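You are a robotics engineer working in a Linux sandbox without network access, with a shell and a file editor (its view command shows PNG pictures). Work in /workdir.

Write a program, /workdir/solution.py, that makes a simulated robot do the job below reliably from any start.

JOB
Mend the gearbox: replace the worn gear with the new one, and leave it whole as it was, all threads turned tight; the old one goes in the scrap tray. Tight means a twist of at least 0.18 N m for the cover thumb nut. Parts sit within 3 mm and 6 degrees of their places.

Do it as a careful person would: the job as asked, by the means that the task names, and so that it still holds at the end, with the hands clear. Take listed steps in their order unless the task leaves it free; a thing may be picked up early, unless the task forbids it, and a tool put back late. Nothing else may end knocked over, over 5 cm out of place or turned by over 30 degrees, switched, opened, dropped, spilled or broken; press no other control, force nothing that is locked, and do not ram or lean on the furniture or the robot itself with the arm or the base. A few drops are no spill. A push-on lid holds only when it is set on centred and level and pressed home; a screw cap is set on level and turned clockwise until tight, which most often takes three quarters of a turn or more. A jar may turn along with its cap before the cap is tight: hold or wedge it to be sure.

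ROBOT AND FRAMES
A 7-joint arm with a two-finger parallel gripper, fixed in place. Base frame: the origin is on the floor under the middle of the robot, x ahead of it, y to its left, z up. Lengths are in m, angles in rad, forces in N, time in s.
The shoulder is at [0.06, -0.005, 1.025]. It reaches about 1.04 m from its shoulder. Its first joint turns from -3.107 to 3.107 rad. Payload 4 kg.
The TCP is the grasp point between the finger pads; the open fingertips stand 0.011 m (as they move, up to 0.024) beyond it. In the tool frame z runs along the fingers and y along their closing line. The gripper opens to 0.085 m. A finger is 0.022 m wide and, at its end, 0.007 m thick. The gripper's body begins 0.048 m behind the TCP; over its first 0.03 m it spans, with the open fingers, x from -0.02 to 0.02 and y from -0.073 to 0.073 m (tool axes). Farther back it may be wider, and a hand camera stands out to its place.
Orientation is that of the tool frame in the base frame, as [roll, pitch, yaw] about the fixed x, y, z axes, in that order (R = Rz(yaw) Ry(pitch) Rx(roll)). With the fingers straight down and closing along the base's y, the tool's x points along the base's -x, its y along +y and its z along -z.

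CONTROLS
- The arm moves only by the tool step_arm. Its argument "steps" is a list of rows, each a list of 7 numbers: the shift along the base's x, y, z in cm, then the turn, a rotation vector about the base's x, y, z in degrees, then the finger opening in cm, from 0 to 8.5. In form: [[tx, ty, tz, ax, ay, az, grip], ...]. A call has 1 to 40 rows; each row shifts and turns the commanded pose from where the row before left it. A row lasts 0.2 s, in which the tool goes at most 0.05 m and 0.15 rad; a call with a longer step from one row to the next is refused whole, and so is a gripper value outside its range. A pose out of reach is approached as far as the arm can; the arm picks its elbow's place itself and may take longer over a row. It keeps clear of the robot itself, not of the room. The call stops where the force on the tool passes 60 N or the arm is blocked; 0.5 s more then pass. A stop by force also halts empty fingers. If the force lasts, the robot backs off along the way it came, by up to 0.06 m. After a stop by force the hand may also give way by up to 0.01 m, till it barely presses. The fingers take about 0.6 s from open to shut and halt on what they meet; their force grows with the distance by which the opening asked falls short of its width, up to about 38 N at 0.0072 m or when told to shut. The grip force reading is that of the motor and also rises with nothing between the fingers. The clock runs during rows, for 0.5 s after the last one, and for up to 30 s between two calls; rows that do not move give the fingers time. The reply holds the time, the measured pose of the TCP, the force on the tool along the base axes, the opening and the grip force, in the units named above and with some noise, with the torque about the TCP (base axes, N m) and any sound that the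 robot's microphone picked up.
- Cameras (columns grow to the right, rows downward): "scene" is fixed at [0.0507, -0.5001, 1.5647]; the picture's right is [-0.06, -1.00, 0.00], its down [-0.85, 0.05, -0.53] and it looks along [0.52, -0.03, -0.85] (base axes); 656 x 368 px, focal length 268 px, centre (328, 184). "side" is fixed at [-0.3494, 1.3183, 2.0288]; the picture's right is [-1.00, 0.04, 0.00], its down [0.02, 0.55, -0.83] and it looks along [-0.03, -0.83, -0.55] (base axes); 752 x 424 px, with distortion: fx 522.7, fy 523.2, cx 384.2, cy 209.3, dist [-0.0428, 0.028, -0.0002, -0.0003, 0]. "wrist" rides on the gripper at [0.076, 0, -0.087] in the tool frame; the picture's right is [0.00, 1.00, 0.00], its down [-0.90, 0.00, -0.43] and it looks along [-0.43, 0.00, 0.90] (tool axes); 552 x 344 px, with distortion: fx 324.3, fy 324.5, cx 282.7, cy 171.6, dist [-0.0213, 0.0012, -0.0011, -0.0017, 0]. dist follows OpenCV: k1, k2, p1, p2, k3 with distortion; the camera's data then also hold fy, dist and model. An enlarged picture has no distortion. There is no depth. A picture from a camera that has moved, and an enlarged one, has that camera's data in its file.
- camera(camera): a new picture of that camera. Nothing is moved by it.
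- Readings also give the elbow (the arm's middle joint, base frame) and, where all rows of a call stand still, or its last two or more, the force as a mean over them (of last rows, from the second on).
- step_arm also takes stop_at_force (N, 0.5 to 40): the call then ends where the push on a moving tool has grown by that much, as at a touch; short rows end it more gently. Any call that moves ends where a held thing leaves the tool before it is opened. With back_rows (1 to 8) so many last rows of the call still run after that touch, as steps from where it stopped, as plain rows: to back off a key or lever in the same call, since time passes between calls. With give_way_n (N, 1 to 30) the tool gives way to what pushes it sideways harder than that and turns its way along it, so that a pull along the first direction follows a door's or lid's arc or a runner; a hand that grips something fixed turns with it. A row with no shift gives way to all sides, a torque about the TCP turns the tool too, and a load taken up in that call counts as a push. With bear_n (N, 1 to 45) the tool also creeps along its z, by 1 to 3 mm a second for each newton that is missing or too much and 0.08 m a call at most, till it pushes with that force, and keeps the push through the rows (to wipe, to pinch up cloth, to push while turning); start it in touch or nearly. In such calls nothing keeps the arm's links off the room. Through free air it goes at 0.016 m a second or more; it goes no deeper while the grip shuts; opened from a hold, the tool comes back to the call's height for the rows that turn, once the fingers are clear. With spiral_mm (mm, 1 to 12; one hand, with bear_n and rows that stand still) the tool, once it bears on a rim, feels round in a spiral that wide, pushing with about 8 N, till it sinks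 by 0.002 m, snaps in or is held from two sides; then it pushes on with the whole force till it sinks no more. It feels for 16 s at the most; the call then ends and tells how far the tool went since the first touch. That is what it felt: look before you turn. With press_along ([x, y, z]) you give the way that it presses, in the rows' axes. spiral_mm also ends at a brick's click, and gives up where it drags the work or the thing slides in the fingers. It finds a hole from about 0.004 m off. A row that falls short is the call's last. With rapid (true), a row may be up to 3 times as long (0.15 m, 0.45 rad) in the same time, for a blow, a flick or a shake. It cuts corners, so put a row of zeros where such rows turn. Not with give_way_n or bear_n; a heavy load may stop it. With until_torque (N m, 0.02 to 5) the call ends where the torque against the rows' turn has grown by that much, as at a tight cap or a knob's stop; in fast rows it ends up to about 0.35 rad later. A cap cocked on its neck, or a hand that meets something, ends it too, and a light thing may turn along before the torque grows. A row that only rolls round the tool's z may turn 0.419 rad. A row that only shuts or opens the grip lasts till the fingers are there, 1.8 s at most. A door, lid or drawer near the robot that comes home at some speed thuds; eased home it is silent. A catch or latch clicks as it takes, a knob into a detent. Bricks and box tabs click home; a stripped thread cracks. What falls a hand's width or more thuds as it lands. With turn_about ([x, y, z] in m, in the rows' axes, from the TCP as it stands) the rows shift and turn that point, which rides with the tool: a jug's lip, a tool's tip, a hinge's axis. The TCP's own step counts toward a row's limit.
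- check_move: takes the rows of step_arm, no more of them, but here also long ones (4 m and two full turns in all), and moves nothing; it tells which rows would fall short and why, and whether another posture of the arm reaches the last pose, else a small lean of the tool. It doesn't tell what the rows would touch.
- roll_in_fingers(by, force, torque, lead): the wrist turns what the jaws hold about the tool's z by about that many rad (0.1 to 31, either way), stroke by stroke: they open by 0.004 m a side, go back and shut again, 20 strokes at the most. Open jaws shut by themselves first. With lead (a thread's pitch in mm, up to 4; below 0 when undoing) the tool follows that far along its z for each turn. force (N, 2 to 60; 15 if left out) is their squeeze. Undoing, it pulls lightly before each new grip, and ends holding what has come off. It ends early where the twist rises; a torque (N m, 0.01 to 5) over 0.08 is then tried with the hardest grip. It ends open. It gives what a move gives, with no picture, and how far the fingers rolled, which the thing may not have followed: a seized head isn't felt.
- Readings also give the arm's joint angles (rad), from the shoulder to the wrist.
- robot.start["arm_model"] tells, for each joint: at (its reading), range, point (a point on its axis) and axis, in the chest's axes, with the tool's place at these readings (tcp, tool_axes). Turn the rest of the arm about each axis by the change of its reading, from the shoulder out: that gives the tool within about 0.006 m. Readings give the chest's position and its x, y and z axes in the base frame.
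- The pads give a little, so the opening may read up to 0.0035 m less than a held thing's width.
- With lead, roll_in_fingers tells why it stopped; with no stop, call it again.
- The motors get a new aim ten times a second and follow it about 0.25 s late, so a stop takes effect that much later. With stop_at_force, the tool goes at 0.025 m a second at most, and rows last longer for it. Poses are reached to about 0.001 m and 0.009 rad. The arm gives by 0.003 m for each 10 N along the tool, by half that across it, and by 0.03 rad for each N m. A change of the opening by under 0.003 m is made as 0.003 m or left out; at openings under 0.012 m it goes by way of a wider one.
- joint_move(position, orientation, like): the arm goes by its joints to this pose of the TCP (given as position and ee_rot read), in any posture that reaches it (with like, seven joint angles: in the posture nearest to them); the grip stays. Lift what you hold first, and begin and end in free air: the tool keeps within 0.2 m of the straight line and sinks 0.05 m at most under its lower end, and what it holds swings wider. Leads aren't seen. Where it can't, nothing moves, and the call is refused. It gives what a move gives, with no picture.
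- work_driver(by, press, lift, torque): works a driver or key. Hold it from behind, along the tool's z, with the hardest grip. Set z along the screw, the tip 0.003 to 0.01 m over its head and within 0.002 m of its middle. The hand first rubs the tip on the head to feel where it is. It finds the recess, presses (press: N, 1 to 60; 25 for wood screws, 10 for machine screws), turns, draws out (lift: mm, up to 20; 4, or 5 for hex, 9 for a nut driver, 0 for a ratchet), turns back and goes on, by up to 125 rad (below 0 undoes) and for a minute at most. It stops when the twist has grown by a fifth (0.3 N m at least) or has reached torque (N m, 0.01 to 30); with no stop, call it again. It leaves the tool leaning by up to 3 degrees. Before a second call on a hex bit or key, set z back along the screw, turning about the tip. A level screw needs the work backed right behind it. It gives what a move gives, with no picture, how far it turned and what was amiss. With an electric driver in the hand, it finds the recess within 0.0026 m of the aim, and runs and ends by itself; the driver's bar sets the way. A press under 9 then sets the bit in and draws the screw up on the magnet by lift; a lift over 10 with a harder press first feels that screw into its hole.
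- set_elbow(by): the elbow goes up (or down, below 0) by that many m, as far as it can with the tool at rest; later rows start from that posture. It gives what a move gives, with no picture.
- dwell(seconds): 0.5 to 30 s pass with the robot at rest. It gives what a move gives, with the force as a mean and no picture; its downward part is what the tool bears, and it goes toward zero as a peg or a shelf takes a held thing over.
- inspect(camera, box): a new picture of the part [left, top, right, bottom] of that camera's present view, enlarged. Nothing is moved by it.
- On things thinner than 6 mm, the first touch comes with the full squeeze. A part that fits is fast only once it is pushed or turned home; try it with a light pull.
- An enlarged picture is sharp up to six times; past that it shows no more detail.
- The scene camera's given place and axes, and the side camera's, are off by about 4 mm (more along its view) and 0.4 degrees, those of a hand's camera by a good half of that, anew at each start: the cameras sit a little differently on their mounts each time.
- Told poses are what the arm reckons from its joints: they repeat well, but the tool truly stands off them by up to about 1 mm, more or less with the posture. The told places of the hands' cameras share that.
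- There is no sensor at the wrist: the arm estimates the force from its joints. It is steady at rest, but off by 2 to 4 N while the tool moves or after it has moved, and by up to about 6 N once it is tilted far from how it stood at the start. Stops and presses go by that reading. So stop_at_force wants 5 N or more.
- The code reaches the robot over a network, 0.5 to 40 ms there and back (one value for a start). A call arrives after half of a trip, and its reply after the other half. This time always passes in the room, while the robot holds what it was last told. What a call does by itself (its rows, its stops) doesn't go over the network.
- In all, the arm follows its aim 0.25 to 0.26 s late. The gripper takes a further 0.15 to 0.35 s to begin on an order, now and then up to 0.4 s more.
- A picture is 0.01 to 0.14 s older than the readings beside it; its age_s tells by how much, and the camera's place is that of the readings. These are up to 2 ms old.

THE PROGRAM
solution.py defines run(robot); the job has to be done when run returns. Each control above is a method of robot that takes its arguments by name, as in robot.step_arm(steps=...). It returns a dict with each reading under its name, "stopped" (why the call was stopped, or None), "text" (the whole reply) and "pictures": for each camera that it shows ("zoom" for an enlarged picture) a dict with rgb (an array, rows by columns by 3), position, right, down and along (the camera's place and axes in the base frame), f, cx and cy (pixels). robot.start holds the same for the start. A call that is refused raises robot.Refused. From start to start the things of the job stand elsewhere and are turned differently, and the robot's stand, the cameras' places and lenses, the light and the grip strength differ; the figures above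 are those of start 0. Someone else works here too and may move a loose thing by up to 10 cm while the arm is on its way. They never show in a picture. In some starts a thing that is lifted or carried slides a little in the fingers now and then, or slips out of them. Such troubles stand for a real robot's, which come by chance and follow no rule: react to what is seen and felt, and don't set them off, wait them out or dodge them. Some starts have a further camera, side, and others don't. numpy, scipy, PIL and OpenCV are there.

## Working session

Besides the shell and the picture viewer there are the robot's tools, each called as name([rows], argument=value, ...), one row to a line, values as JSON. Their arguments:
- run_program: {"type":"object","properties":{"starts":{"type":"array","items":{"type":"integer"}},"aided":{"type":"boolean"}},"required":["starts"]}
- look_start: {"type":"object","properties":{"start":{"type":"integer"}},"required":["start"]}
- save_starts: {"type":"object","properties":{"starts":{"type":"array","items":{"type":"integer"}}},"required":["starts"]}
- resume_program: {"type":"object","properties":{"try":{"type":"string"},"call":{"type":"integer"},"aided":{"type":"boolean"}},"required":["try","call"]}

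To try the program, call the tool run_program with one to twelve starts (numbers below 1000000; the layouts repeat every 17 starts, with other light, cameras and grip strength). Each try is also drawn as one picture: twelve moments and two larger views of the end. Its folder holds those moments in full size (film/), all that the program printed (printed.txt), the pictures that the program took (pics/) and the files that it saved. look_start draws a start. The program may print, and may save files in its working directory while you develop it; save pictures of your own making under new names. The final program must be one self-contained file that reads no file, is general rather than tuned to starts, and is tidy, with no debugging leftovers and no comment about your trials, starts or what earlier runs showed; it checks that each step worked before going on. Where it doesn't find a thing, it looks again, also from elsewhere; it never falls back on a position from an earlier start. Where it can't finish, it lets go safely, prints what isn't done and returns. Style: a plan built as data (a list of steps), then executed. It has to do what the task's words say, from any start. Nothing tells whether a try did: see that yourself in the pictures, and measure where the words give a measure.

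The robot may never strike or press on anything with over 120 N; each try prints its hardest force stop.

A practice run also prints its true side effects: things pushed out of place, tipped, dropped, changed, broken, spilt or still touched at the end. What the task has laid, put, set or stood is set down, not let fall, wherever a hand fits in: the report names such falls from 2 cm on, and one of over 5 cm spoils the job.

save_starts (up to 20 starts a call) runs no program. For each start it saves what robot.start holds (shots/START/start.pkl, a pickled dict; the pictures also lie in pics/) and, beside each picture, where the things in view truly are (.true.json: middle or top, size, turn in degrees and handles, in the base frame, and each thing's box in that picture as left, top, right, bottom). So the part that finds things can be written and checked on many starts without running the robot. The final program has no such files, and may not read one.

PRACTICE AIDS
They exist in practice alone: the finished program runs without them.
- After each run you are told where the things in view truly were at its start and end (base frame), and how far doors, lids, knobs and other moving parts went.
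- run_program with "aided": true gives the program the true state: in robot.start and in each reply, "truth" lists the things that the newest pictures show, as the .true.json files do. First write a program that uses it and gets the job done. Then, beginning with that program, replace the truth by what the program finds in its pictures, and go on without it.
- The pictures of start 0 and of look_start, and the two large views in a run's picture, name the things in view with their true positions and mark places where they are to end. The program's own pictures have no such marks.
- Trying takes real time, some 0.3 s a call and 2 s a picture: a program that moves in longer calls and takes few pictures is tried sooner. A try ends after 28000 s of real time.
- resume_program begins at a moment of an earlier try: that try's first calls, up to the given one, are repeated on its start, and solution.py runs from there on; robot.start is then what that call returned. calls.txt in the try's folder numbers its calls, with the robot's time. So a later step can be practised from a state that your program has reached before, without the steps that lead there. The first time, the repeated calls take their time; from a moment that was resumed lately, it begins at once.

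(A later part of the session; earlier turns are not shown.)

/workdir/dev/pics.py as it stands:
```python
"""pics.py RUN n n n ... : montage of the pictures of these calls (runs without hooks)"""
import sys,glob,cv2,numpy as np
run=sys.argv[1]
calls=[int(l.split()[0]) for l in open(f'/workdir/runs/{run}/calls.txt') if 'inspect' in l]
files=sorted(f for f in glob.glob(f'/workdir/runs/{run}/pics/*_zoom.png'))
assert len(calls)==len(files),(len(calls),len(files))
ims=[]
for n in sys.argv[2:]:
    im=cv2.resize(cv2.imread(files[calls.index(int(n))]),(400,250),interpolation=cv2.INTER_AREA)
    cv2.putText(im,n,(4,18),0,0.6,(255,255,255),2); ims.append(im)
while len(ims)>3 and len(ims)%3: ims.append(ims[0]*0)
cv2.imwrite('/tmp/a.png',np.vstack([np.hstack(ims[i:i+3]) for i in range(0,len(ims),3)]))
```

run_program(starts=[1012,1013,1014,1015,1016,1017,1018,1019,1020,1021,1022,1023], aided=false)

```text
start 1012: the program ran to its end; ended at 791 s after 332 calls; force stops 0; side effects: none; picture: runs/026_start1012/film.png
truly, at the start (base frame, m): ice cream churn middle [0.53, -0.406, 0.827], turned -135.0 degrees; new gear middle [0.675, -0.136, 0.764], turned -133.0 degrees; green double gear middle [0.495, -0.441, 0.877], turned -135.0 degrees; brass drive pinion middle [0.534, -0.451, 0.897], turned -135.0 degrees; clear gear cover middle [0.525, -0.405, 0.907], turned -135.0 degrees; orange spacer collar middle [0.535, -0.45, 0.907], turned -135.0 degrees; red churn crank middle [0.559, -0.427, 0.934], turned -135.0 degrees; cover thumb nut middle [0.566, -0.353, 0.909], turned -135.0 degrees; cover thumb nut middle [0.468, -0.392, 0.909], turned -135.0 degrees; black crank cap middle [0.535, -0.45, 0.933], turned -135.0 degrees; worn gear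 middle [0.53, -0.406, 0.874], turned -135.0 degrees; icream scrap top [0.24, -0.57, 0.752], turned -128.0 degrees
truly, at the end (base frame, m): ice cream churn middle [0.53, -0.406, 0.827], turned -135.0 degrees; new gear middle [0.53, -0.406, 0.874], turned -136.0 degrees; green double gear middle [0.495, -0.441, 0.877], turned -135.0 degrees; brass drive pinion middle [0.534, -0.451, 0.897], turned -135.0 degrees; clear gear cover middle [0.525, -0.406, 0.907], turned -135.0 degrees; orange spacer collar middle [0.533, -0.451, 0.907], turned -123.0 degrees; red churn crank middle [0.558, -0.427, 0.934], turned -135.0 degrees; cover thumb nut middle [0.566, -0.354, 0.909], turned 59.0 degrees; cover thumb nut middle [0.468, -0.391, 0.909], turned -95.0 degrees; black crank cap middle [0.534, -0.451, 0.933], turned -136.0 degrees; worn gear middle [0.24, -0.569, 0.764], turned -165.0 degrees; icream scrap top [0.24, -0.57, 0.752], turned -128.0 degrees; churn leaflet middle [0.728, -0.604, 0.881], turned -135.0 degrees; blue spares tray middle [0.683, -0.143, 0.756], turned -133.0 degrees
Done: look the work over
Done: pull off the cap
Done: lift off the crank
Done: lift off the collar
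Done: unscrew the front thumb nut
Done: unscrew the left thumb nut
Done: lift off the cover
Done: take out the pinion
Done: take out the green gear
Done: lay the worn gear in the scrap tray
Done: fit the new gear
Done: fit the green gear
Done: fit the pinion
Done: fit the cover
left thumb nut: tight at 0.54 N m
Done: screw the left thumb nut tight
front thumb nut: tight at 0.44 N m
Done: screw the front thumb nut tight
Done: fit the collar
Done: fit the crank
Done: press on the cap
Done: true up the crank
Done: check the scrap tray
Done: check the gearbox

start 1013: the program ran to its end; ended at 662 s after 245 calls; force stops 0; side effects: none; picture: runs/026_start1013/film.png
truly, at the start (base frame, m): ice cream churn middle [0.46, -0.335, 0.827], turned -135.0 degrees; new gear middle [0.631, -0.048, 0.764], turned -134.0 degrees; green double gear middle [0.424, -0.371, 0.877], turned -135.0 degrees; brass drive pinion middle [0.463, -0.38, 0.897], turned -135.0 degrees; clear gear cover middle [0.455, -0.334, 0.907], turned -135.0 degrees; orange spacer collar middle [0.464, -0.38, 0.907], turned -135.0 degrees; red churn crank middle [0.488, -0.356, 0.934], turned -135.0 degrees; cover thumb nut middle [0.495, -0.283, 0.909], turned -135.0 degrees; cover thumb nut middle [0.397, -0.321, 0.909], turned -135.0 degrees; black crank cap middle [0.464, -0.38, 0.933], turned -135.0 degrees; worn gear middle [0.46, -0.335, 0.874], turned -135.0 degrees; icream scrap top [0.166, -0.509, 0.752], turned -149.0 degrees
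truly, at the end (base frame, m): ice cream churn middle [0.459, -0.335, 0.827], turned -135.0 degrees; new gear middle [0.631, -0.048, 0.764], turned -134.0 degrees; green double gear middle [0.424, -0.371, 0.877], turned -130.0 degrees; brass drive pinion middle [0.463, -0.381, 0.897], turned -146.0 degrees; clear gear cover middle [0.454, -0.335, 0.907], turned -135.0 degrees; orange spacer collar middle [0.625, -0.306, 0.754], turned 54.0 degrees; red churn crank middle [0.685, -0.185, 0.769], turned -120.0 degrees; cover thumb nut middle [0.495, -0.283, 0.909], turned -135.0 degrees; cover thumb nut middle [0.449, -0.237, 0.756], turned 138.0 degrees; black crank cap middle [0.61, -0.246, 0.756], turned -60.0 degrees; worn gear middle [0.459, -0.335, 0.874], turned -135.0 degrees; icream scrap top [0.166, -0.509, 0.752], turned -149.0 degrees; blue spares tray middle [0.638, -0.055, 0.756], turned -134.0 degrees
Done: look the work over
Done: pull off the cap
Done: lift off the crank
Done: lift off the collar
front thumb nut: stopped in row 7: the held thing left the tool; the commanded pose is now the measured one
front thumb nut: there is no way to take it
front thumb nut: there is no way to take it
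front thumb nut: there is no way to take it
front thumb nut: there is no way to take it
front thumb nut: there is no way to take it
front thumb nut: there is no way to take it
front thumb nut: there is no way to take it
front thumb nut: there is no way to take it
front thumb nut: there is no way to take it
front thumb nut: there is no way to take it
front thumb nut: there is no way to take it
Stopped: the front thumb nut did not get there in 12 tries. Not done: unscrew the front thumb nut; unscrew the left thumb nut; lift off the cover; take out the pinion; take out the green gear; lay the worn gear in the scrap tray; fit the new gear; fit the green gear; fit the pinion; fit the cover; screw the left thumb nut tight; screw the front thumb nut tight; fit the collar; fit the crank; press on the cap; true up the crank; check the scrap tray; check the gearbox.

start 1014: the program ran to its end; ended at 798 s after 354 calls; force stops 0; side effects: none; picture: runs/026_start1014/film.png
truly, at the start (base frame, m): ice cream churn middle [0.46, -0.477, 0.827], turned -135.0 degrees; new gear middle [0.603, -0.214, 0.764], turned -122.0 degrees; green double gear middle [0.424, -0.512, 0.877], turned -135.0 degrees; brass drive pinion middle [0.464, -0.522, 0.897], turned -135.0 degrees; clear gear cover middle [0.455, -0.476, 0.907], turned -135.0 degrees; orange spacer collar middle [0.464, -0.521, 0.907], turned -135.0 degrees; red churn crank middle [0.488, -0.497, 0.934], turned -135.0 degrees; cover thumb nut middle [0.495, -0.424, 0.909], turned -135.0 degrees; cover thumb nut middle [0.397, -0.462, 0.909], turned -135.0 degrees; black crank cap middle [0.464, -0.521, 0.933], turned -135.0 degrees; worn gear middle [0.46, -0.477, 0.874], turned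 -135.0 degrees; icream scrap top [0.183, -0.645, 0.752], turned -146.0 degrees; blue spares tray middle [0.612, -0.22, 0.756], turned -122.0 degrees
truly, at the end (base frame, m): ice cream churn middle [0.46, -0.477, 0.827], turned -135.0 degrees; new gear middle [0.46, -0.477, 0.874], turned -136.0 degrees; green double gear middle [0.424, -0.512, 0.877], turned -130.0 degrees; brass drive pinion middle [0.463, -0.522, 0.897], turned -140.0 degrees; clear gear cover middle [0.455, -0.476, 0.907], turned -136.0 degrees; orange spacer collar middle [0.463, -0.522, 0.907], turned -130.0 degrees; red churn crank middle [0.487, -0.497, 0.934], turned -136.0 degrees; cover thumb nut middle [0.495, -0.424, 0.909], turned -176.0 degrees; cover thumb nut middle [0.398, -0.462, 0.909], turned 48.0 degrees; black crank cap middle [0.463, -0.521, 0.933], turned -126.0 degrees; worn gear middle [0.184, -0.645, 0.764], turned -166.0 degrees; icream scrap top [0.183, -0.645, 0.752], turned -146.0 degrees; churn leaflet middle [0.658, -0.674, 0.881], turned -135.0 degrees; blue spares tray middle [0.612, -0.22, 0.756], turned -122.0 degrees
Done: look the work over
Done: pull off the cap
Done: lift off the crank
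Done: lift off the collar
Done: unscrew the front thumb nut
Done: unscrew the left thumb nut
Done: lift off the cover
Done: take out the pinion
Done: take out the green gear
Done: lay the worn gear in the scrap tray
Done: fit the new gear
Done: fit the green gear
Done: fit the pinion
Done: fit the cover
left thumb nut: tight at 0.61 N m
Done: screw the left thumb nut tight
front thumb nut: stopped in row 2: the held thing left the tool; the commanded pose is now the measured one
front thumb nut: tight at 0.69 N m
Done: screw the front thumb nut tight
Done: fit the collar
Done: fit the crank
Done: press on the cap
Done: true up the crank
Done: check the scrap tray
Done: check the gearbox

start 1015: the program ran to its end; ended at 760 s after 339 calls; force stops 0; side effects: none; picture: runs/026_start1015/film.png
truly, at the start (base frame, m): ice cream churn middle [0.424, -0.37, 0.827], turned -135.0 degrees; new gear middle [0.583, -0.117, 0.764], turned -137.0 degrees; green double gear middle [0.389, -0.406, 0.877], turned -135.0 degrees; brass drive pinion middle [0.428, -0.416, 0.897], turned -135.0 degrees; clear gear cover middle [0.419, -0.37, 0.907], turned -135.0 degrees; orange spacer collar middle [0.429, -0.415, 0.907], turned -135.0 degrees; red churn crank middle [0.453, -0.391, 0.934], turned -135.0 degrees; cover thumb nut middle [0.46, -0.318, 0.909], turned -135.0 degrees; cover thumb nut middle [0.362, -0.356, 0.909], turned -135.0 degrees; black crank cap middle [0.429, -0.415, 0.933], turned -135.0 degrees; worn gear middle [0.424, -0.37, 0.874], turned -135.0 degrees; icream scrap top [0.167, -0.528, 0.752], turned -148.0 degrees
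truly, at the end (base frame, m): ice cream churn middle [0.426, -0.37, 0.827], turned -135.0 degrees; new gear middle [0.426, -0.37, 0.874], turned -135.0 degrees; green double gear middle [0.391, -0.406, 0.877], turned -134.0 degrees; brass drive pinion middle [0.429, -0.415, 0.897], turned -135.0 degrees; clear gear cover middle [0.422, -0.369, 0.907], turned -135.0 degrees; orange spacer collar middle [0.43, -0.416, 0.907], turned -134.0 degrees; red churn crank middle [0.454, -0.391, 0.934], turned -136.0 degrees; cover thumb nut middle [0.461, -0.318, 0.909], turned -163.0 degrees; cover thumb nut middle [0.364, -0.356, 0.909], turned 127.0 degrees; black crank cap middle [0.43, -0.414, 0.933], turned -132.0 degrees; worn gear middle [0.167, -0.527, 0.764], turned -165.0 degrees; icream scrap top [0.167, -0.528, 0.752], turned -148.0 degrees; churn leaflet middle [0.622, -0.568, 0.881], turned -135.0 degrees; blue spares tray middle [0.59, -0.125, 0.756], turned -137.0 degrees; scrap tray middle [0.167, -0.528, 0.756], turned -148.0 degrees
Done: look the work over
Done: pull off the cap
Done: lift off the crank
Done: lift off the collar
Done: unscrew the front thumb nut
Done: unscrew the left thumb nut
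Done: lift off the cover
Done: take out the pinion
Done: take out the green gear
Done: lay the worn gear in the scrap tray
Done: fit the new gear
Done: fit the green gear
Done: fit the pinion
Done: fit the cover
left thumb nut: tight at 0.61 N m
Done: screw the left thumb nut tight
front thumb nut: tight at 0.60 N m
Done: screw the front thumb nut tight
Done: fit the collar
Done: fit the crank
Done: press on the cap
Done: true up the crank
Done: check the scrap tray
Done: check the gearbox

start 1016: the program ran to its end; ended at 932 s after 405 calls; force stops 0; side effects: none; picture: runs/026_start1016/film.png
truly, at the start (base frame, m): ice cream churn middle [0.389, -0.477, 0.827], turned -135.0 degrees; new gear middle [0.55, -0.2, 0.764], turned -115.0 degrees; green double gear middle [0.354, -0.512, 0.877], turned -135.0 degrees; brass drive pinion middle [0.393, -0.522, 0.897], turned -135.0 degrees; clear gear cover middle [0.384, -0.476, 0.907], turned -135.0 degrees; orange spacer collar middle [0.393, -0.521, 0.907], turned -135.0 degrees; red churn crank middle [0.417, -0.497, 0.934], turned -135.0 degrees; cover thumb nut middle [0.424, -0.424, 0.909], turned -135.0 degrees; cover thumb nut middle [0.327, -0.462, 0.909], turned -135.0 degrees; black crank cap middle [0.394, -0.521, 0.933], turned -135.0 degrees; worn gear middle [0.389, -0.477, 0.874], turned -135.0 degrees; icream scrap top [0.143, -0.623, 0.752], turned -128.0 degrees
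truly, at the end (base frame, m): ice cream churn middle [0.389, -0.477, 0.827], turned -135.0 degrees; new gear middle [0.389, -0.477, 0.874], turned -147.0 degrees; green double gear middle [0.354, -0.512, 0.877], turned -135.0 degrees; brass drive pinion middle [0.393, -0.522, 0.897], turned -137.0 degrees; clear gear cover middle [0.385, -0.477, 0.907], turned -135.0 degrees; orange spacer collar middle [0.393, -0.522, 0.907], turned -134.0 degrees; red churn crank middle [0.418, -0.498, 0.934], turned -137.0 degrees; cover thumb nut middle [0.425, -0.425, 0.909], turned -143.0 degrees; cover thumb nut middle [0.327, -0.462, 0.909], turned -177.0 degrees; black crank cap middle [0.393, -0.521, 0.933], turned -134.0 degrees; worn gear middle [0.143, -0.623, 0.764], turned 132.0 degrees; icream scrap top [0.143, -0.623, 0.752], turned -128.0 degrees; churn leaflet middle [0.587, -0.674, 0.881], turned -135.0 degrees; scrap tray middle [0.143, -0.623, 0.756], turned -128.0 degrees
Done: look the work over
Done: pull off the cap
Done: lift off the crank
Done: lift off the collar
Done: unscrew the front thumb nut
Done: unscrew the left thumb nut
Done: lift off the cover
Done: take out the pinion
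Done: take out the green gear
worn gear: stopped in row 5: the held thing left the tool; the commanded pose is now the measured one
worn gear: it is not where it was put
worn gear: stopped in row 3: the held thing left the tool; the commanded pose is now the measured one
Done: lay the worn gear in the scrap tray
new gear: stopped in row 14: the held thing left the tool; the commanded pose is now the measured one
Done: fit the new gear
Done: fit the green gear
Done: fit the pinion
cover: stopped in row 4: the held thing left the tool; the commanded pose is now the measured one
Done: fit the cover
left thumb nut: tight at 0.47 N m
Done: screw the left thumb nut tight
front thumb nut: tight at 0.51 N m
Done: screw the front thumb nut tight
Done: fit the collar
Done: fit the crank
Done: press on the cap
Done: true up the crank
Done: check the scrap tray
Done: check the gearbox

start 1017: the program ran to its end; ended at 797 s after 333 calls; force stops 0; side effects: none; picture: runs/026_start1017/film.png
truly, at the start (base frame, m): ice cream churn middle [0.389, -0.547, 0.827], turned -135.0 degrees; new gear middle [0.555, -0.261, 0.764], turned -144.0 degrees; green double gear middle [0.354, -0.583, 0.877], turned -135.0 degrees; brass drive pinion middle [0.393, -0.592, 0.897], turned -135.0 degrees; clear gear cover middle [0.384, -0.547, 0.907], turned -135.0 degrees; orange spacer collar middle [0.393, -0.592, 0.907], turned -135.0 degrees; red churn crank middle [0.417, -0.568, 0.934], turned -135.0 degrees; cover thumb nut middle [0.424, -0.495, 0.909], turned -135.0 degrees; cover thumb nut middle [0.327, -0.533, 0.909], turned -135.0 degrees; black crank cap middle [0.394, -0.592, 0.933], turned -135.0 degrees; worn gear middle [0.389, -0.547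, 0.874], turned -135.0 degrees; icream scrap top [0.119, -0.707, 0.752], turned -109.0 degrees
truly, at the end (base frame, m): ice cream churn middle [0.389, -0.547, 0.827], turned -135.0 degrees; new gear middle [0.389, -0.547, 0.874], turned -135.0 degrees; green double gear middle [0.353, -0.583, 0.877], turned -134.0 degrees; brass drive pinion middle [0.392, -0.592, 0.897], turned -135.0 degrees; clear gear cover middle [0.383, -0.546, 0.907], turned -135.0 degrees; orange spacer collar middle [0.392, -0.593, 0.907], turned -136.0 degrees; red churn crank middle [0.416, -0.568, 0.934], turned -135.0 degrees; cover thumb nut middle [0.424, -0.495, 0.909], turned 143.0 degrees; cover thumb nut middle [0.326, -0.533, 0.909], turned -142.0 degrees; black crank cap middle [0.393, -0.592, 0.933], turned -136.0 degrees; worn gear middle [0.119, -0.708, 0.764], turned -164.0 degrees; icream scrap top [0.119, -0.707, 0.752], turned -109.0 degrees; churn leaflet middle [0.587, -0.745, 0.881], turned -135.0 degrees
Done: look the work over
Done: pull off the cap
Done: lift off the crank
Done: lift off the collar
Done: unscrew the front thumb nut
Done: unscrew the left thumb nut
Done: lift off the cover
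Done: take out the pinion
Done: take out the green gear
Done: lay the worn gear in the scrap tray
Done: fit the new gear
Done: fit the green gear
Done: fit the pinion
Done: fit the cover
left thumb nut: tight at 0.45 N m
Done: screw the left thumb nut tight
front thumb nut: tight at 0.43 N m
Done: screw the front thumb nut tight
Done: fit the collar
Done: fit the crank
Done: press on the cap
Done: true up the crank
Done: check the scrap tray
Done: check the gearbox

start 1018: the program ran to its end; ended at 786 s after 346 calls; force stops 0; side effects: none; picture: runs/026_start1018/film.png
truly, at the start (base frame, m): ice cream churn middle [0.424, -0.441, 0.827], turned -135.0 degrees; new gear middle [0.591, -0.177, 0.764], turned -133.0 degrees; green double gear middle [0.389, -0.477, 0.877], turned -135.0 degrees; brass drive pinion middle [0.428, -0.486, 0.897], turned -135.0 degrees; clear gear cover middle [0.419, -0.44, 0.907], turned -135.0 degrees; orange spacer collar middle [0.429, -0.486, 0.907], turned -135.0 degrees; red churn crank middle [0.453, -0.462, 0.934], turned -135.0 degrees; cover thumb nut middle [0.46, -0.389, 0.909], turned -135.0 degrees; cover thumb nut middle [0.362, -0.427, 0.909], turned -135.0 degrees; black crank cap middle [0.429, -0.486, 0.933], turned -135.0 degrees; worn gear middle [0.424, -0.441, 0.874], turned -135.0 degrees; icream scrap top [0.191, -0.575, 0.752], turned -137.0 degrees; blue spares tray middle [0.598, -0.184, 0.756], turned -133.0 degrees
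truly, at the end (base frame, m): ice cream churn middle [0.424, -0.441, 0.827], turned -135.0 degrees; new gear middle [0.425, -0.442, 0.874], turned -135.0 degrees; green double gear middle [0.389, -0.477, 0.877], turned -136.0 degrees; brass drive pinion middle [0.428, -0.487, 0.897], turned -135.0 degrees; clear gear cover middle [0.42, -0.44, 0.907], turned -135.0 degrees; orange spacer collar middle [0.428, -0.487, 0.907], turned -128.0 degrees; red churn crank middle [0.453, -0.462, 0.934], turned -135.0 degrees; cover thumb nut middle [0.46, -0.389, 0.909], turned 176.0 degrees; cover thumb nut middle [0.362, -0.427, 0.909], turned -148.0 degrees; black crank cap middle [0.429, -0.486, 0.933], turned -137.0 degrees; worn gear middle [0.191, -0.576, 0.764], turned -166.0 degrees; icream scrap top [0.191, -0.575, 0.752], turned -137.0 degrees; churn leaflet middle [0.622, -0.639, 0.881], turned -135.0 degrees; scrap tray middle [0.191, -0.575, 0.756], turned -137.0 degrees
Done: look the work over
Done: pull off the cap
Done: lift off the crank
Done: lift off the collar
Done: unscrew the front thumb nut
Done: unscrew the left thumb nut
Done: lift off the cover
Done: take out the pinion
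Done: take out the green gear
Done: lay the worn gear in the scrap tray
Done: fit the new gear
Done: fit the green gear
Done: fit the pinion
Done: fit the cover
left thumb nut: tight at 0.48 N m
Done: screw the left thumb nut tight
front thumb nut: tight at 0.41 N m
Done: screw the front thumb nut tight
Done: fit the collar
Done: fit the crank
Done: press on the cap
Done: true up the crank
Done: check the scrap tray
Done: check the gearbox

start 1019: the program ran to its end; ended at 954 s after 394 calls; force stops 0; side effects: none; picture: runs/026_start1019/film.png
truly, at the start (base frame, m): ice cream churn middle [0.495, -0.441, 0.827], turned -135.0 degrees; new gear middle [0.63, -0.204, 0.764], turned -129.0 degrees; green double gear middle [0.46, -0.477, 0.877], turned -135.0 degrees; brass drive pinion middle [0.499, -0.486, 0.897], turned -135.0 degrees; clear gear cover middle [0.49, -0.44, 0.907], turned -135.0 degrees; orange spacer collar middle [0.499, -0.486, 0.907], turned -135.0 degrees; red churn crank middle [0.523, -0.462, 0.934], turned -135.0 degrees; cover thumb nut middle [0.53, -0.389, 0.909], turned -135.0 degrees; cover thumb nut middle [0.433, -0.427, 0.909], turned -135.0 degrees; black crank cap middle [0.5, -0.486, 0.933], turned -135.0 degrees; worn gear middle [0.495, -0.441, 0.874], turned -135.0 degrees; icream scrap top [0.209, -0.603, 0.752], turned -139.0 degrees; blue spares tray middle [0.638, -0.21, 0.756], turned -129.0 degrees
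truly, at the end (base frame, m): ice cream churn middle [0.495, -0.441, 0.827], turned -135.0 degrees; new gear middle [0.494, -0.441, 0.874], turned -148.0 degrees; green double gear middle [0.459, -0.477, 0.877], turned -132.0 degrees; brass drive pinion middle [0.498, -0.487, 0.897], turned -136.0 degrees; clear gear cover middle [0.489, -0.441, 0.907], turned -135.0 degrees; orange spacer collar middle [0.498, -0.487, 0.907], turned -141.0 degrees; red churn crank middle [0.522, -0.464, 0.935], turned -136.0 degrees; cover thumb nut middle [0.53, -0.389, 0.909], turned -155.0 degrees; cover thumb nut middle [0.432, -0.427, 0.909], turned 75.0 degrees; black crank cap middle [0.498, -0.487, 0.932], turned -127.0 degrees; worn gear middle [0.209, -0.604, 0.764], turned -165.0 degrees; icream scrap top [0.209, -0.603, 0.752], turned -139.0 degrees; churn leaflet middle [0.693, -0.639, 0.881], turned -135.0 degrees; blue spares tray middle [0.638, -0.21, 0.756], turned -129.0 degrees
Done: look the work over
Done: pull off the cap
Done: lift off the crank
Done: lift off the collar
Done: unscrew the front thumb nut
Done: unscrew the left thumb nut
cover: stopped in row 7: the held thing left the tool; the commanded pose is now the measured one
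Done: lift off the cover
Done: take out the pinion
Done: take out the green gear
Done: lay the worn gear in the scrap tray
new gear: stopped in row 6: the held thing left the tool; the commanded pose is now the measured one
Done: fit the new gear
Done: fit the green gear
Done: fit the pinion
Done: fit the cover
left thumb nut: tight at 0.55 N m
Done: screw the left thumb nut tight
front thumb nut: the fingers missed it
front thumb nut: tight at 0.48 N m
Done: screw the front thumb nut tight
Done: fit the collar
Done: fit the crank
Done: press on the cap
Done: true up the crank
Done: check the scrap tray
Done: check the gearbox

start 1020: the program ran to its end; ended at 826 s after 353 calls; force stops 0; side effects: none; picture: runs/026_start1020/film.png
truly, at the start (base frame, m): ice cream churn middle [0.46, -0.477, 0.827], turned -135.0 degrees; new gear middle [0.595, -0.229, 0.764], turned -134.0 degrees; green double gear middle [0.424, -0.512, 0.877], turned -135.0 degrees; brass drive pinion middle [0.464, -0.522, 0.897], turned -135.0 degrees; clear gear cover middle [0.455, -0.476, 0.907], turned -135.0 degrees; orange spacer collar middle [0.464, -0.521, 0.907], turned -135.0 degrees; red churn crank middle [0.488, -0.497, 0.934], turned -135.0 degrees; cover thumb nut middle [0.495, -0.424, 0.909], turned -135.0 degrees; cover thumb nut middle [0.397, -0.462, 0.909], turned -135.0 degrees; black crank cap middle [0.464, -0.521, 0.933], turned -135.0 degrees; worn gear middle [0.46, -0.477, 0.874], turned -135.0 degrees; icream scrap top [0.199, -0.637, 0.752], turned -142.0 degrees; scrap tray middle [0.199, -0.637, 0.756], turned -142.0 degrees
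truly, at the end (base frame, m): ice cream churn middle [0.459, -0.476, 0.827], turned -135.0 degrees; new gear middle [0.459, -0.476, 0.874], turned -136.0 degrees; green double gear middle [0.424, -0.512, 0.877], turned -133.0 degrees; brass drive pinion middle [0.463, -0.522, 0.897], turned -136.0 degrees; clear gear cover middle [0.454, -0.476, 0.907], turned -136.0 degrees; orange spacer collar middle [0.462, -0.522, 0.907], turned -141.0 degrees; red churn crank middle [0.488, -0.498, 0.934], turned -136.0 degrees; cover thumb nut middle [0.494, -0.424, 0.909], turned 57.0 degrees; cover thumb nut middle [0.397, -0.462, 0.909], turned -88.0 degrees; black crank cap middle [0.463, -0.521, 0.933], turned -120.0 degrees; worn gear middle [0.199, -0.638, 0.764], turned -165.0 degrees; icream scrap top [0.199, -0.637, 0.752], turned -142.0 degrees; churn leaflet middle [0.658, -0.674, 0.881], turned -135.0 degrees; blue spares tray middle [0.602, -0.236, 0.756], turned -134.0 degrees; scrap tray middle [0.199, -0.637, 0.756], turned -142.0 degrees
Done: look the work over
Done: pull off the cap
Done: lift off the crank
Done: lift off the collar
Done: unscrew the front thumb nut
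Done: unscrew the left thumb nut
Done: lift off the cover
Done: take out the pinion
Done: take out the green gear
Done: lay the worn gear in the scrap tray
Done: fit the new gear
Done: fit the green gear
Done: fit the pinion
Done: fit the cover
left thumb nut: tight at 0.48 N m
Done: screw the left thumb nut tight
front thumb nut: its thread does not take
front thumb nut: tight at 0.50 N m
Done: screw the front thumb nut tight
Done: fit the collar
Done: fit the crank
Done: press on the cap
Done: true up the crank
Done: check the scrap tray
Done: check the gearbox

start 1021: the program ran to its end; ended at 855 s after 369 calls; force stops 0; side effects: none; picture: runs/026_start1021/film.png
truly, at the start (base frame, m): ice cream churn middle [0.495, -0.441, 0.827], turned -135.0 degrees; new gear middle [0.651, -0.173, 0.764], turned -132.0 degrees; green double gear middle [0.46, -0.477, 0.877], turned -135.0 degrees; brass drive pinion middle [0.499, -0.486, 0.897], turned -135.0 degrees; clear gear cover middle [0.49, -0.44, 0.907], turned -135.0 degrees; orange spacer collar middle [0.499, -0.486, 0.907], turned -135.0 degrees; red churn crank middle [0.523, -0.462, 0.934], turned -135.0 degrees; cover thumb nut middle [0.53, -0.389, 0.909], turned -135.0 degrees; cover thumb nut middle [0.433, -0.427, 0.909], turned -135.0 degrees; black crank cap middle [0.5, -0.486, 0.933], turned -135.0 degrees; worn gear middle [0.495, -0.441, 0.874], turned -135.0 degrees; icream scrap top [0.269, -0.591, 0.752], turned -136.0 degrees
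truly, at the end (base frame, m): ice cream churn middle [0.495, -0.442, 0.827], turned -135.0 degrees; new gear middle [0.495, -0.442, 0.874], turned -136.0 degrees; green double gear middle [0.46, -0.478, 0.877], turned -134.0 degrees; brass drive pinion middle [0.499, -0.488, 0.897], turned -134.0 degrees; clear gear cover middle [0.49, -0.442, 0.907], turned -135.0 degrees; orange spacer collar middle [0.498, -0.488, 0.907], turned -134.0 degrees; red churn crank middle [0.523, -0.465, 0.935], turned -136.0 degrees; cover thumb nut middle [0.531, -0.39, 0.909], turned 22.0 degrees; cover thumb nut middle [0.433, -0.428, 0.909], turned 143.0 degrees; black crank cap middle [0.499, -0.488, 0.932], turned -137.0 degrees; worn gear middle [0.27, -0.592, 0.764], turned -165.0 degrees; icream scrap top [0.269, -0.591, 0.752], turned -136.0 degrees; churn leaflet middle [0.693, -0.639, 0.881], turned -135.0 degrees; scrap tray middle [0.269, -0.591, 0.756], turned -136.0 degrees; blue spares tray middle [0.658, -0.179, 0.756], turned -132.0 degrees
Done: look the work over
Done: pull off the cap
Done: lift off the crank
Done: lift off the collar
Done: unscrew the front thumb nut
Done: unscrew the left thumb nut
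Done: lift off the cover
Done: take out the pinion
Done: take out the green gear
Done: lay the worn gear in the scrap tray
Done: fit the new gear
Done: fit the green gear
Done: fit the pinion
cover: the fingers missed it
Done: fit the cover
left thumb nut: tight at 0.43 N m
Done: screw the left thumb nut tight
front thumb nut: tight at 0.62 N m
Done: screw the front thumb nut tight
Done: fit the collar
Done: fit the crank
Done: press on the cap
Done: true up the crank
Done: check the scrap tray
Done: check the gearbox

start 1022: the program ran to its end; ended at 817 s after 345 calls; force stops 0; side effects: none; picture: runs/026_start1022/film.png
truly, at the start (base frame, m): ice cream churn middle [0.424, -0.512, 0.827], turned -135.0 degrees; new gear middle [0.556, -0.27, 0.764], turned -148.0 degrees; green double gear middle [0.389, -0.547, 0.877], turned -135.0 degrees; brass drive pinion middle [0.428, -0.557, 0.897], turned -135.0 degrees; clear gear cover middle [0.419, -0.511, 0.907], turned -135.0 degrees; orange spacer collar middle [0.429, -0.557, 0.907], turned -135.0 degrees; red churn crank middle [0.453, -0.533, 0.934], turned -135.0 degrees; cover thumb nut middle [0.46, -0.46, 0.909], turned -135.0 degrees; cover thumb nut middle [0.362, -0.498, 0.909], turned -135.0 degrees; black crank cap middle [0.429, -0.556, 0.933], turned -135.0 degrees; worn gear middle [0.424, -0.512, 0.874], turned -135.0 degrees; icream scrap top [0.131, -0.686, 0.752], turned -139.0 degrees; blue spares tray middle [0.561, -0.278, 0.756], turned -148.0 degrees
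truly, at the end (base frame, m): ice cream churn middle [0.426, -0.513, 0.827], turned -136.0 degrees; new gear middle [0.426, -0.513, 0.874], turned -136.0 degrees; green double gear middle [0.39, -0.548, 0.877], turned -135.0 degrees; brass drive pinion middle [0.429, -0.559, 0.897], turned -136.0 degrees; clear gear cover middle [0.421, -0.514, 0.907], turned -136.0 degrees; orange spacer collar middle [0.429, -0.559, 0.907], turned -140.0 degrees; red churn crank middle [0.453, -0.536, 0.935], turned -136.0 degrees; cover thumb nut middle [0.462, -0.461, 0.909], turned 50.0 degrees; cover thumb nut middle [0.364, -0.498, 0.909], turned 171.0 degrees; black crank cap middle [0.429, -0.559, 0.932], turned -154.0 degrees; worn gear middle [0.131, -0.686, 0.764], turned -165.0 degrees; icream scrap top [0.131, -0.686, 0.752], turned -139.0 degrees; churn leaflet middle [0.622, -0.71, 0.881], turned -135.0 degrees; blue spares tray middle [0.561, -0.278, 0.756], turned -148.0 degrees
Done: look the work over
cap: stopped in row 7: the held thing left the tool; the commanded pose is now the measured one
Done: pull off the cap
Done: lift off the crank
Done: lift off the collar
Done: unscrew the front thumb nut
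Done: unscrew the left thumb nut
Done: lift off the cover
Done: take out the pinion
Done: take out the green gear
Done: lay the worn gear in the scrap tray
Done: fit the new gear
Done: fit the green gear
Done: fit the pinion
Done: fit the cover
left thumb nut: tight at 0.66 N m
Done: screw the left thumb nut tight
front thumb nut: tight at 0.52 N m
Done: screw the front thumb nut tight
Done: fit the collar
Done: fit the crank
Done: press on the cap
Done: true up the crank
Done: check the scrap tray
Done: check the gearbox

start 1023: the program ran to its end; ended at 804 s after 351 calls; force stops 0; side effects: none; picture: runs/026_start1023/film.png
truly, at the start (base frame, m): ice cream churn middle [0.424, -0.512, 0.827], turned -135.0 degrees; new gear middle [0.603, -0.226, 0.764], turned -129.0 degrees; green double gear middle [0.389, -0.547, 0.877], turned -135.0 degrees; brass drive pinion middle [0.428, -0.557, 0.897], turned -135.0 degrees; clear gear cover middle [0.419, -0.511, 0.907], turned -135.0 degrees; orange spacer collar middle [0.429, -0.557, 0.907], turned -135.0 degrees; red churn crank middle [0.453, -0.533, 0.934], turned -135.0 degrees; cover thumb nut middle [0.46, -0.46, 0.909], turned -135.0 degrees; cover thumb nut middle [0.362, -0.498, 0.909], turned -135.0 degrees; black crank cap middle [0.429, -0.556, 0.933], turned -135.0 degrees; worn gear middle [0.424, -0.512, 0.874], turned -135.0 degrees; icream scrap top [0.182, -0.657, 0.752], turned -152.0 degrees
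truly, at the end (base frame, m): ice cream churn middle [0.424, -0.512, 0.827], turned -135.0 degrees; new gear middle [0.425, -0.512, 0.874], turned -138.0 degrees; green double gear middle [0.389, -0.547, 0.877], turned -134.0 degrees; brass drive pinion middle [0.428, -0.557, 0.897], turned -136.0 degrees; clear gear cover middle [0.42, -0.512, 0.907], turned -135.0 degrees; orange spacer collar middle [0.428, -0.557, 0.907], turned -132.0 degrees; red churn crank middle [0.452, -0.533, 0.934], turned -136.0 degrees; cover thumb nut middle [0.46, -0.46, 0.909], turned 49.0 degrees; cover thumb nut middle [0.362, -0.498, 0.909], turned -103.0 degrees; black crank cap middle [0.429, -0.556, 0.933], turned -132.0 degrees; worn gear middle [0.184, -0.655, 0.764], turned -164.0 degrees; icream scrap top [0.182, -0.657, 0.752], turned -152.0 degrees; churn leaflet middle [0.622, -0.71, 0.881], turned -135.0 degrees; scrap tray middle [0.182, -0.657, 0.756], turned -152.0 degrees
Done: look the work over
Done: pull off the cap
Done: lift off the crank
Done: lift off the collar
Done: unscrew the front thumb nut
Done: unscrew the left thumb nut
Done: lift off the cover
Done: take out the pinion
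Done: take out the green gear
Done: lay the worn gear in the scrap tray
Done: fit the new gear
Done: fit the green gear
Done: fit the pinion
Done: fit the cover
left thumb nut: tight at 0.51 N m
Done: screw the left thumb nut tight
front thumb nut: tight at 0.57 N m
Done: screw the front thumb nut tight
Done: fit the collar
Done: fit the crank
Done: press on the cap
Done: true up the crank
Done: check the scrap tray
Done: check the gearbox
```

```bash
cd /workdir; cp -r src /tmp/src_026; python dev/pics.py 026_start1013 $(awk '$2>190 && $4=="inspect"{print $1}' runs/026_start1013/calls.txt | head -3); cat dev/t_drop.py | cut -c1-220
```

```text
"""kinematic planning from random dropped poses on real maps"""
import sys; sys.path.insert(0,'/workdir/dev')
from t_park import *
import collections
rng=np.random.default_rng(int(os.environ.get('SEED',0))); stats=collections.defaultdict(list); ONLY=os.environ.get('ONLY','')
for run in sys.argv[1:]:
    w,arm=world(run)
    for _,fn,*a in PLAN:
        if not a: continue
        part=w.things[a[0]]; before=part.pose
        while hop(w,arm,part,a[1])[0]!=a[1]: pass
        after=part.pose
        for rest in (UPRIGHT,*part.rests):
            if ONLY not in a[0]: continue
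            P=Planner(w,part)
            for _ in range(200):
                spot=before[:3,3]+rng.uniform()*(after[:3,3]-before[:3,3])+rng.normal(0,35,3); spot[2]=w.table
                place=part.resting(spin(rng.uniform(0,360))@pose(turn=rest),spot)
                pts=apply(place,part.skin)
                if (P.relief[2][P.cells(pts)]<1).all() and w.top[w.cell_of(spot)]: break
            else: continue
            part.pose=place; way=[]; t0=time.time()
            try:
                for _ in range(5):
                    kind,l=hop(w,arm,part,a[1]); way.append(kind[:3]+l)
                    if kind==a[1]: break
                else: way.append('FAIL loop')
            except Trouble as e: way.append('FAIL'+(' nogrip' if not Planner(w,part).picks() else ' noroute'))
            ok='FAIL' not in way[-1]
            stats[part.name.replace('left ','').replace('front ',''),rest].append(ok)
            if not ok or os.environ.get('V'): print(run[4:],a,rest,apply(inv(w.churn.pose),spot)[:2].round(),way,f'{time.time()-t0:.0f}s',flush=True)
            part.pose=after
for k,v in stats.items(): print(k[0],k[1][:2],f'{sum(v)}/{len(v)}',end='; ')
```

View /tmp/a.png

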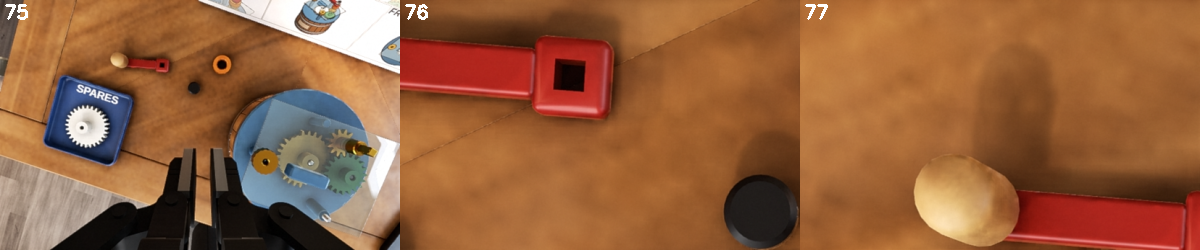

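```bash
cd /workdir; L=$(awk '$2>215 && $2<300 && $4=="inspect"{print $1}' runs/026_start1013/calls.txt | tr '\n' ' '); echo $L; python dev/pics.py 026_start1013 $(echo $L | cut -d' ' -f1-9); cat dev/t_park.py | cut -c1-200
```

```text
83 85 86 89 90 91 92 94 95 96 98 99 102 103 104 105 107 108 109
"""plans all parking on the real maps, without moving"""
import sys; sys.path.insert(0,'/workdir/dev')
from replay import *
SRC = sorted(f[:-3] for f in os.listdir('/workdir/src') if f.endswith('.py'))
N=load_src(*SRC); globals().update({k:v for k,v in N.items() if k not in('run','replay')})
def world(run):
    f=f'/workdir/runs/{run}/survey.pkl'
    if not os.path.exists(f):
        start,log=load_log(run); n=[i for i,l in enumerate(log) if l[1].get('stop_at_force')][0]
        G,m,rb=replay(run,n); w=m.world
        pickle.dump((rb.start,{k:t.pose for k,t in w.things.items()},w.map_middle,w.top,w.bare,w.blocked),open(f,'wb'))
    start,poses,*maps=pickle.load(open(f,'rb'))
    class Rb: pass
    rb=Rb(); rb.start=start; arm=Arm(rb); w=World(rb,arm); arm.twist=0
    for k,p in poses.items(): w.things[k].pose=p
    w.map_middle,w.top,w.bare,w.blocked=maps
    w.inland=CELL*cv2.distanceTransform(cv2.fillConvexPoly(np.zeros_like(w.bare), cv2.convexHull(cv2.findNonZero(w.bare)), 1)|w.blocked, cv2.DIST_L2, 5)
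    for n in 'cover','pinion': Planner(w,w.things[n]).keep_room()
    return w,arm
def hop(w,arm,part,goal):
    grip=Planner(w,part).grip_for(goal); t0=part.pose@grip.tool
    arm.tool=t0; arm.twist=arm.posture(t0)[0]; arm.opening=grip.width; w.held,w.in_hand,w.grip=part,inv(grip.tool),grip
    try: let,place,kind=Planner(w,part).place_for(goal)
    finally: w.held=None
    part.pose=place; t1=let@grip.tool; arm.twist=arm.posture(t1)[0]
    return kind, f'{norm(lean_of(t0)):.0f}/{norm(lean_of(t1)):.0f}'+(f'c{grip.cost:.0f}' if grip.cost else '')+'R'*grip.rough
if __name__=='__main__':
  ims=[]
  for run in sys.argv[1:]:
    w,arm=world(run); out=[]; t0=time.time()
    try:
      for _,fn,*a in PLAN:
        if not a: continue
        for _ in range(3):
            kind,l=hop(w,arm,w.things[a[0]],a[1])
            if kind!=a[1] or l!='0/0': out.append(f"{a[0]}{'' if kind==a[1] else '!!'+kind}:{l}")
            if kind==a[1]: break
        if a[0]=='worn gear':
            P=Planner(w,w.things['new gear']); size=P.bare.shape
            im=np.zeros(size+(3,),np.uint8); im[...,1]=80*cv2.resize(w.bare,size,interpolation=0); im[...,2]=(P.relief[2]>1)*200; im[...,0]=np.clip(P.relief[2]*4,0,255)
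            ims.append(cv2.warpAffine(im,cv2.getRotationMatrix2D((280,280),45,1),size)[160:400])
    except Trouble as e: out.append(f'TROUBLE {a[0]} {e}')
    print(run,*out,f'{time.time()-t0:.0f}s',flush=True)
  while len(ims)%3: ims.append(ims[0]*0)
  cv2.imwrite(os.environ.get('OUT','/tmp/a.png'),np.vstack([np.hstack(ims[i:i+3]) for i in range(0,len(ims),3)]))
```

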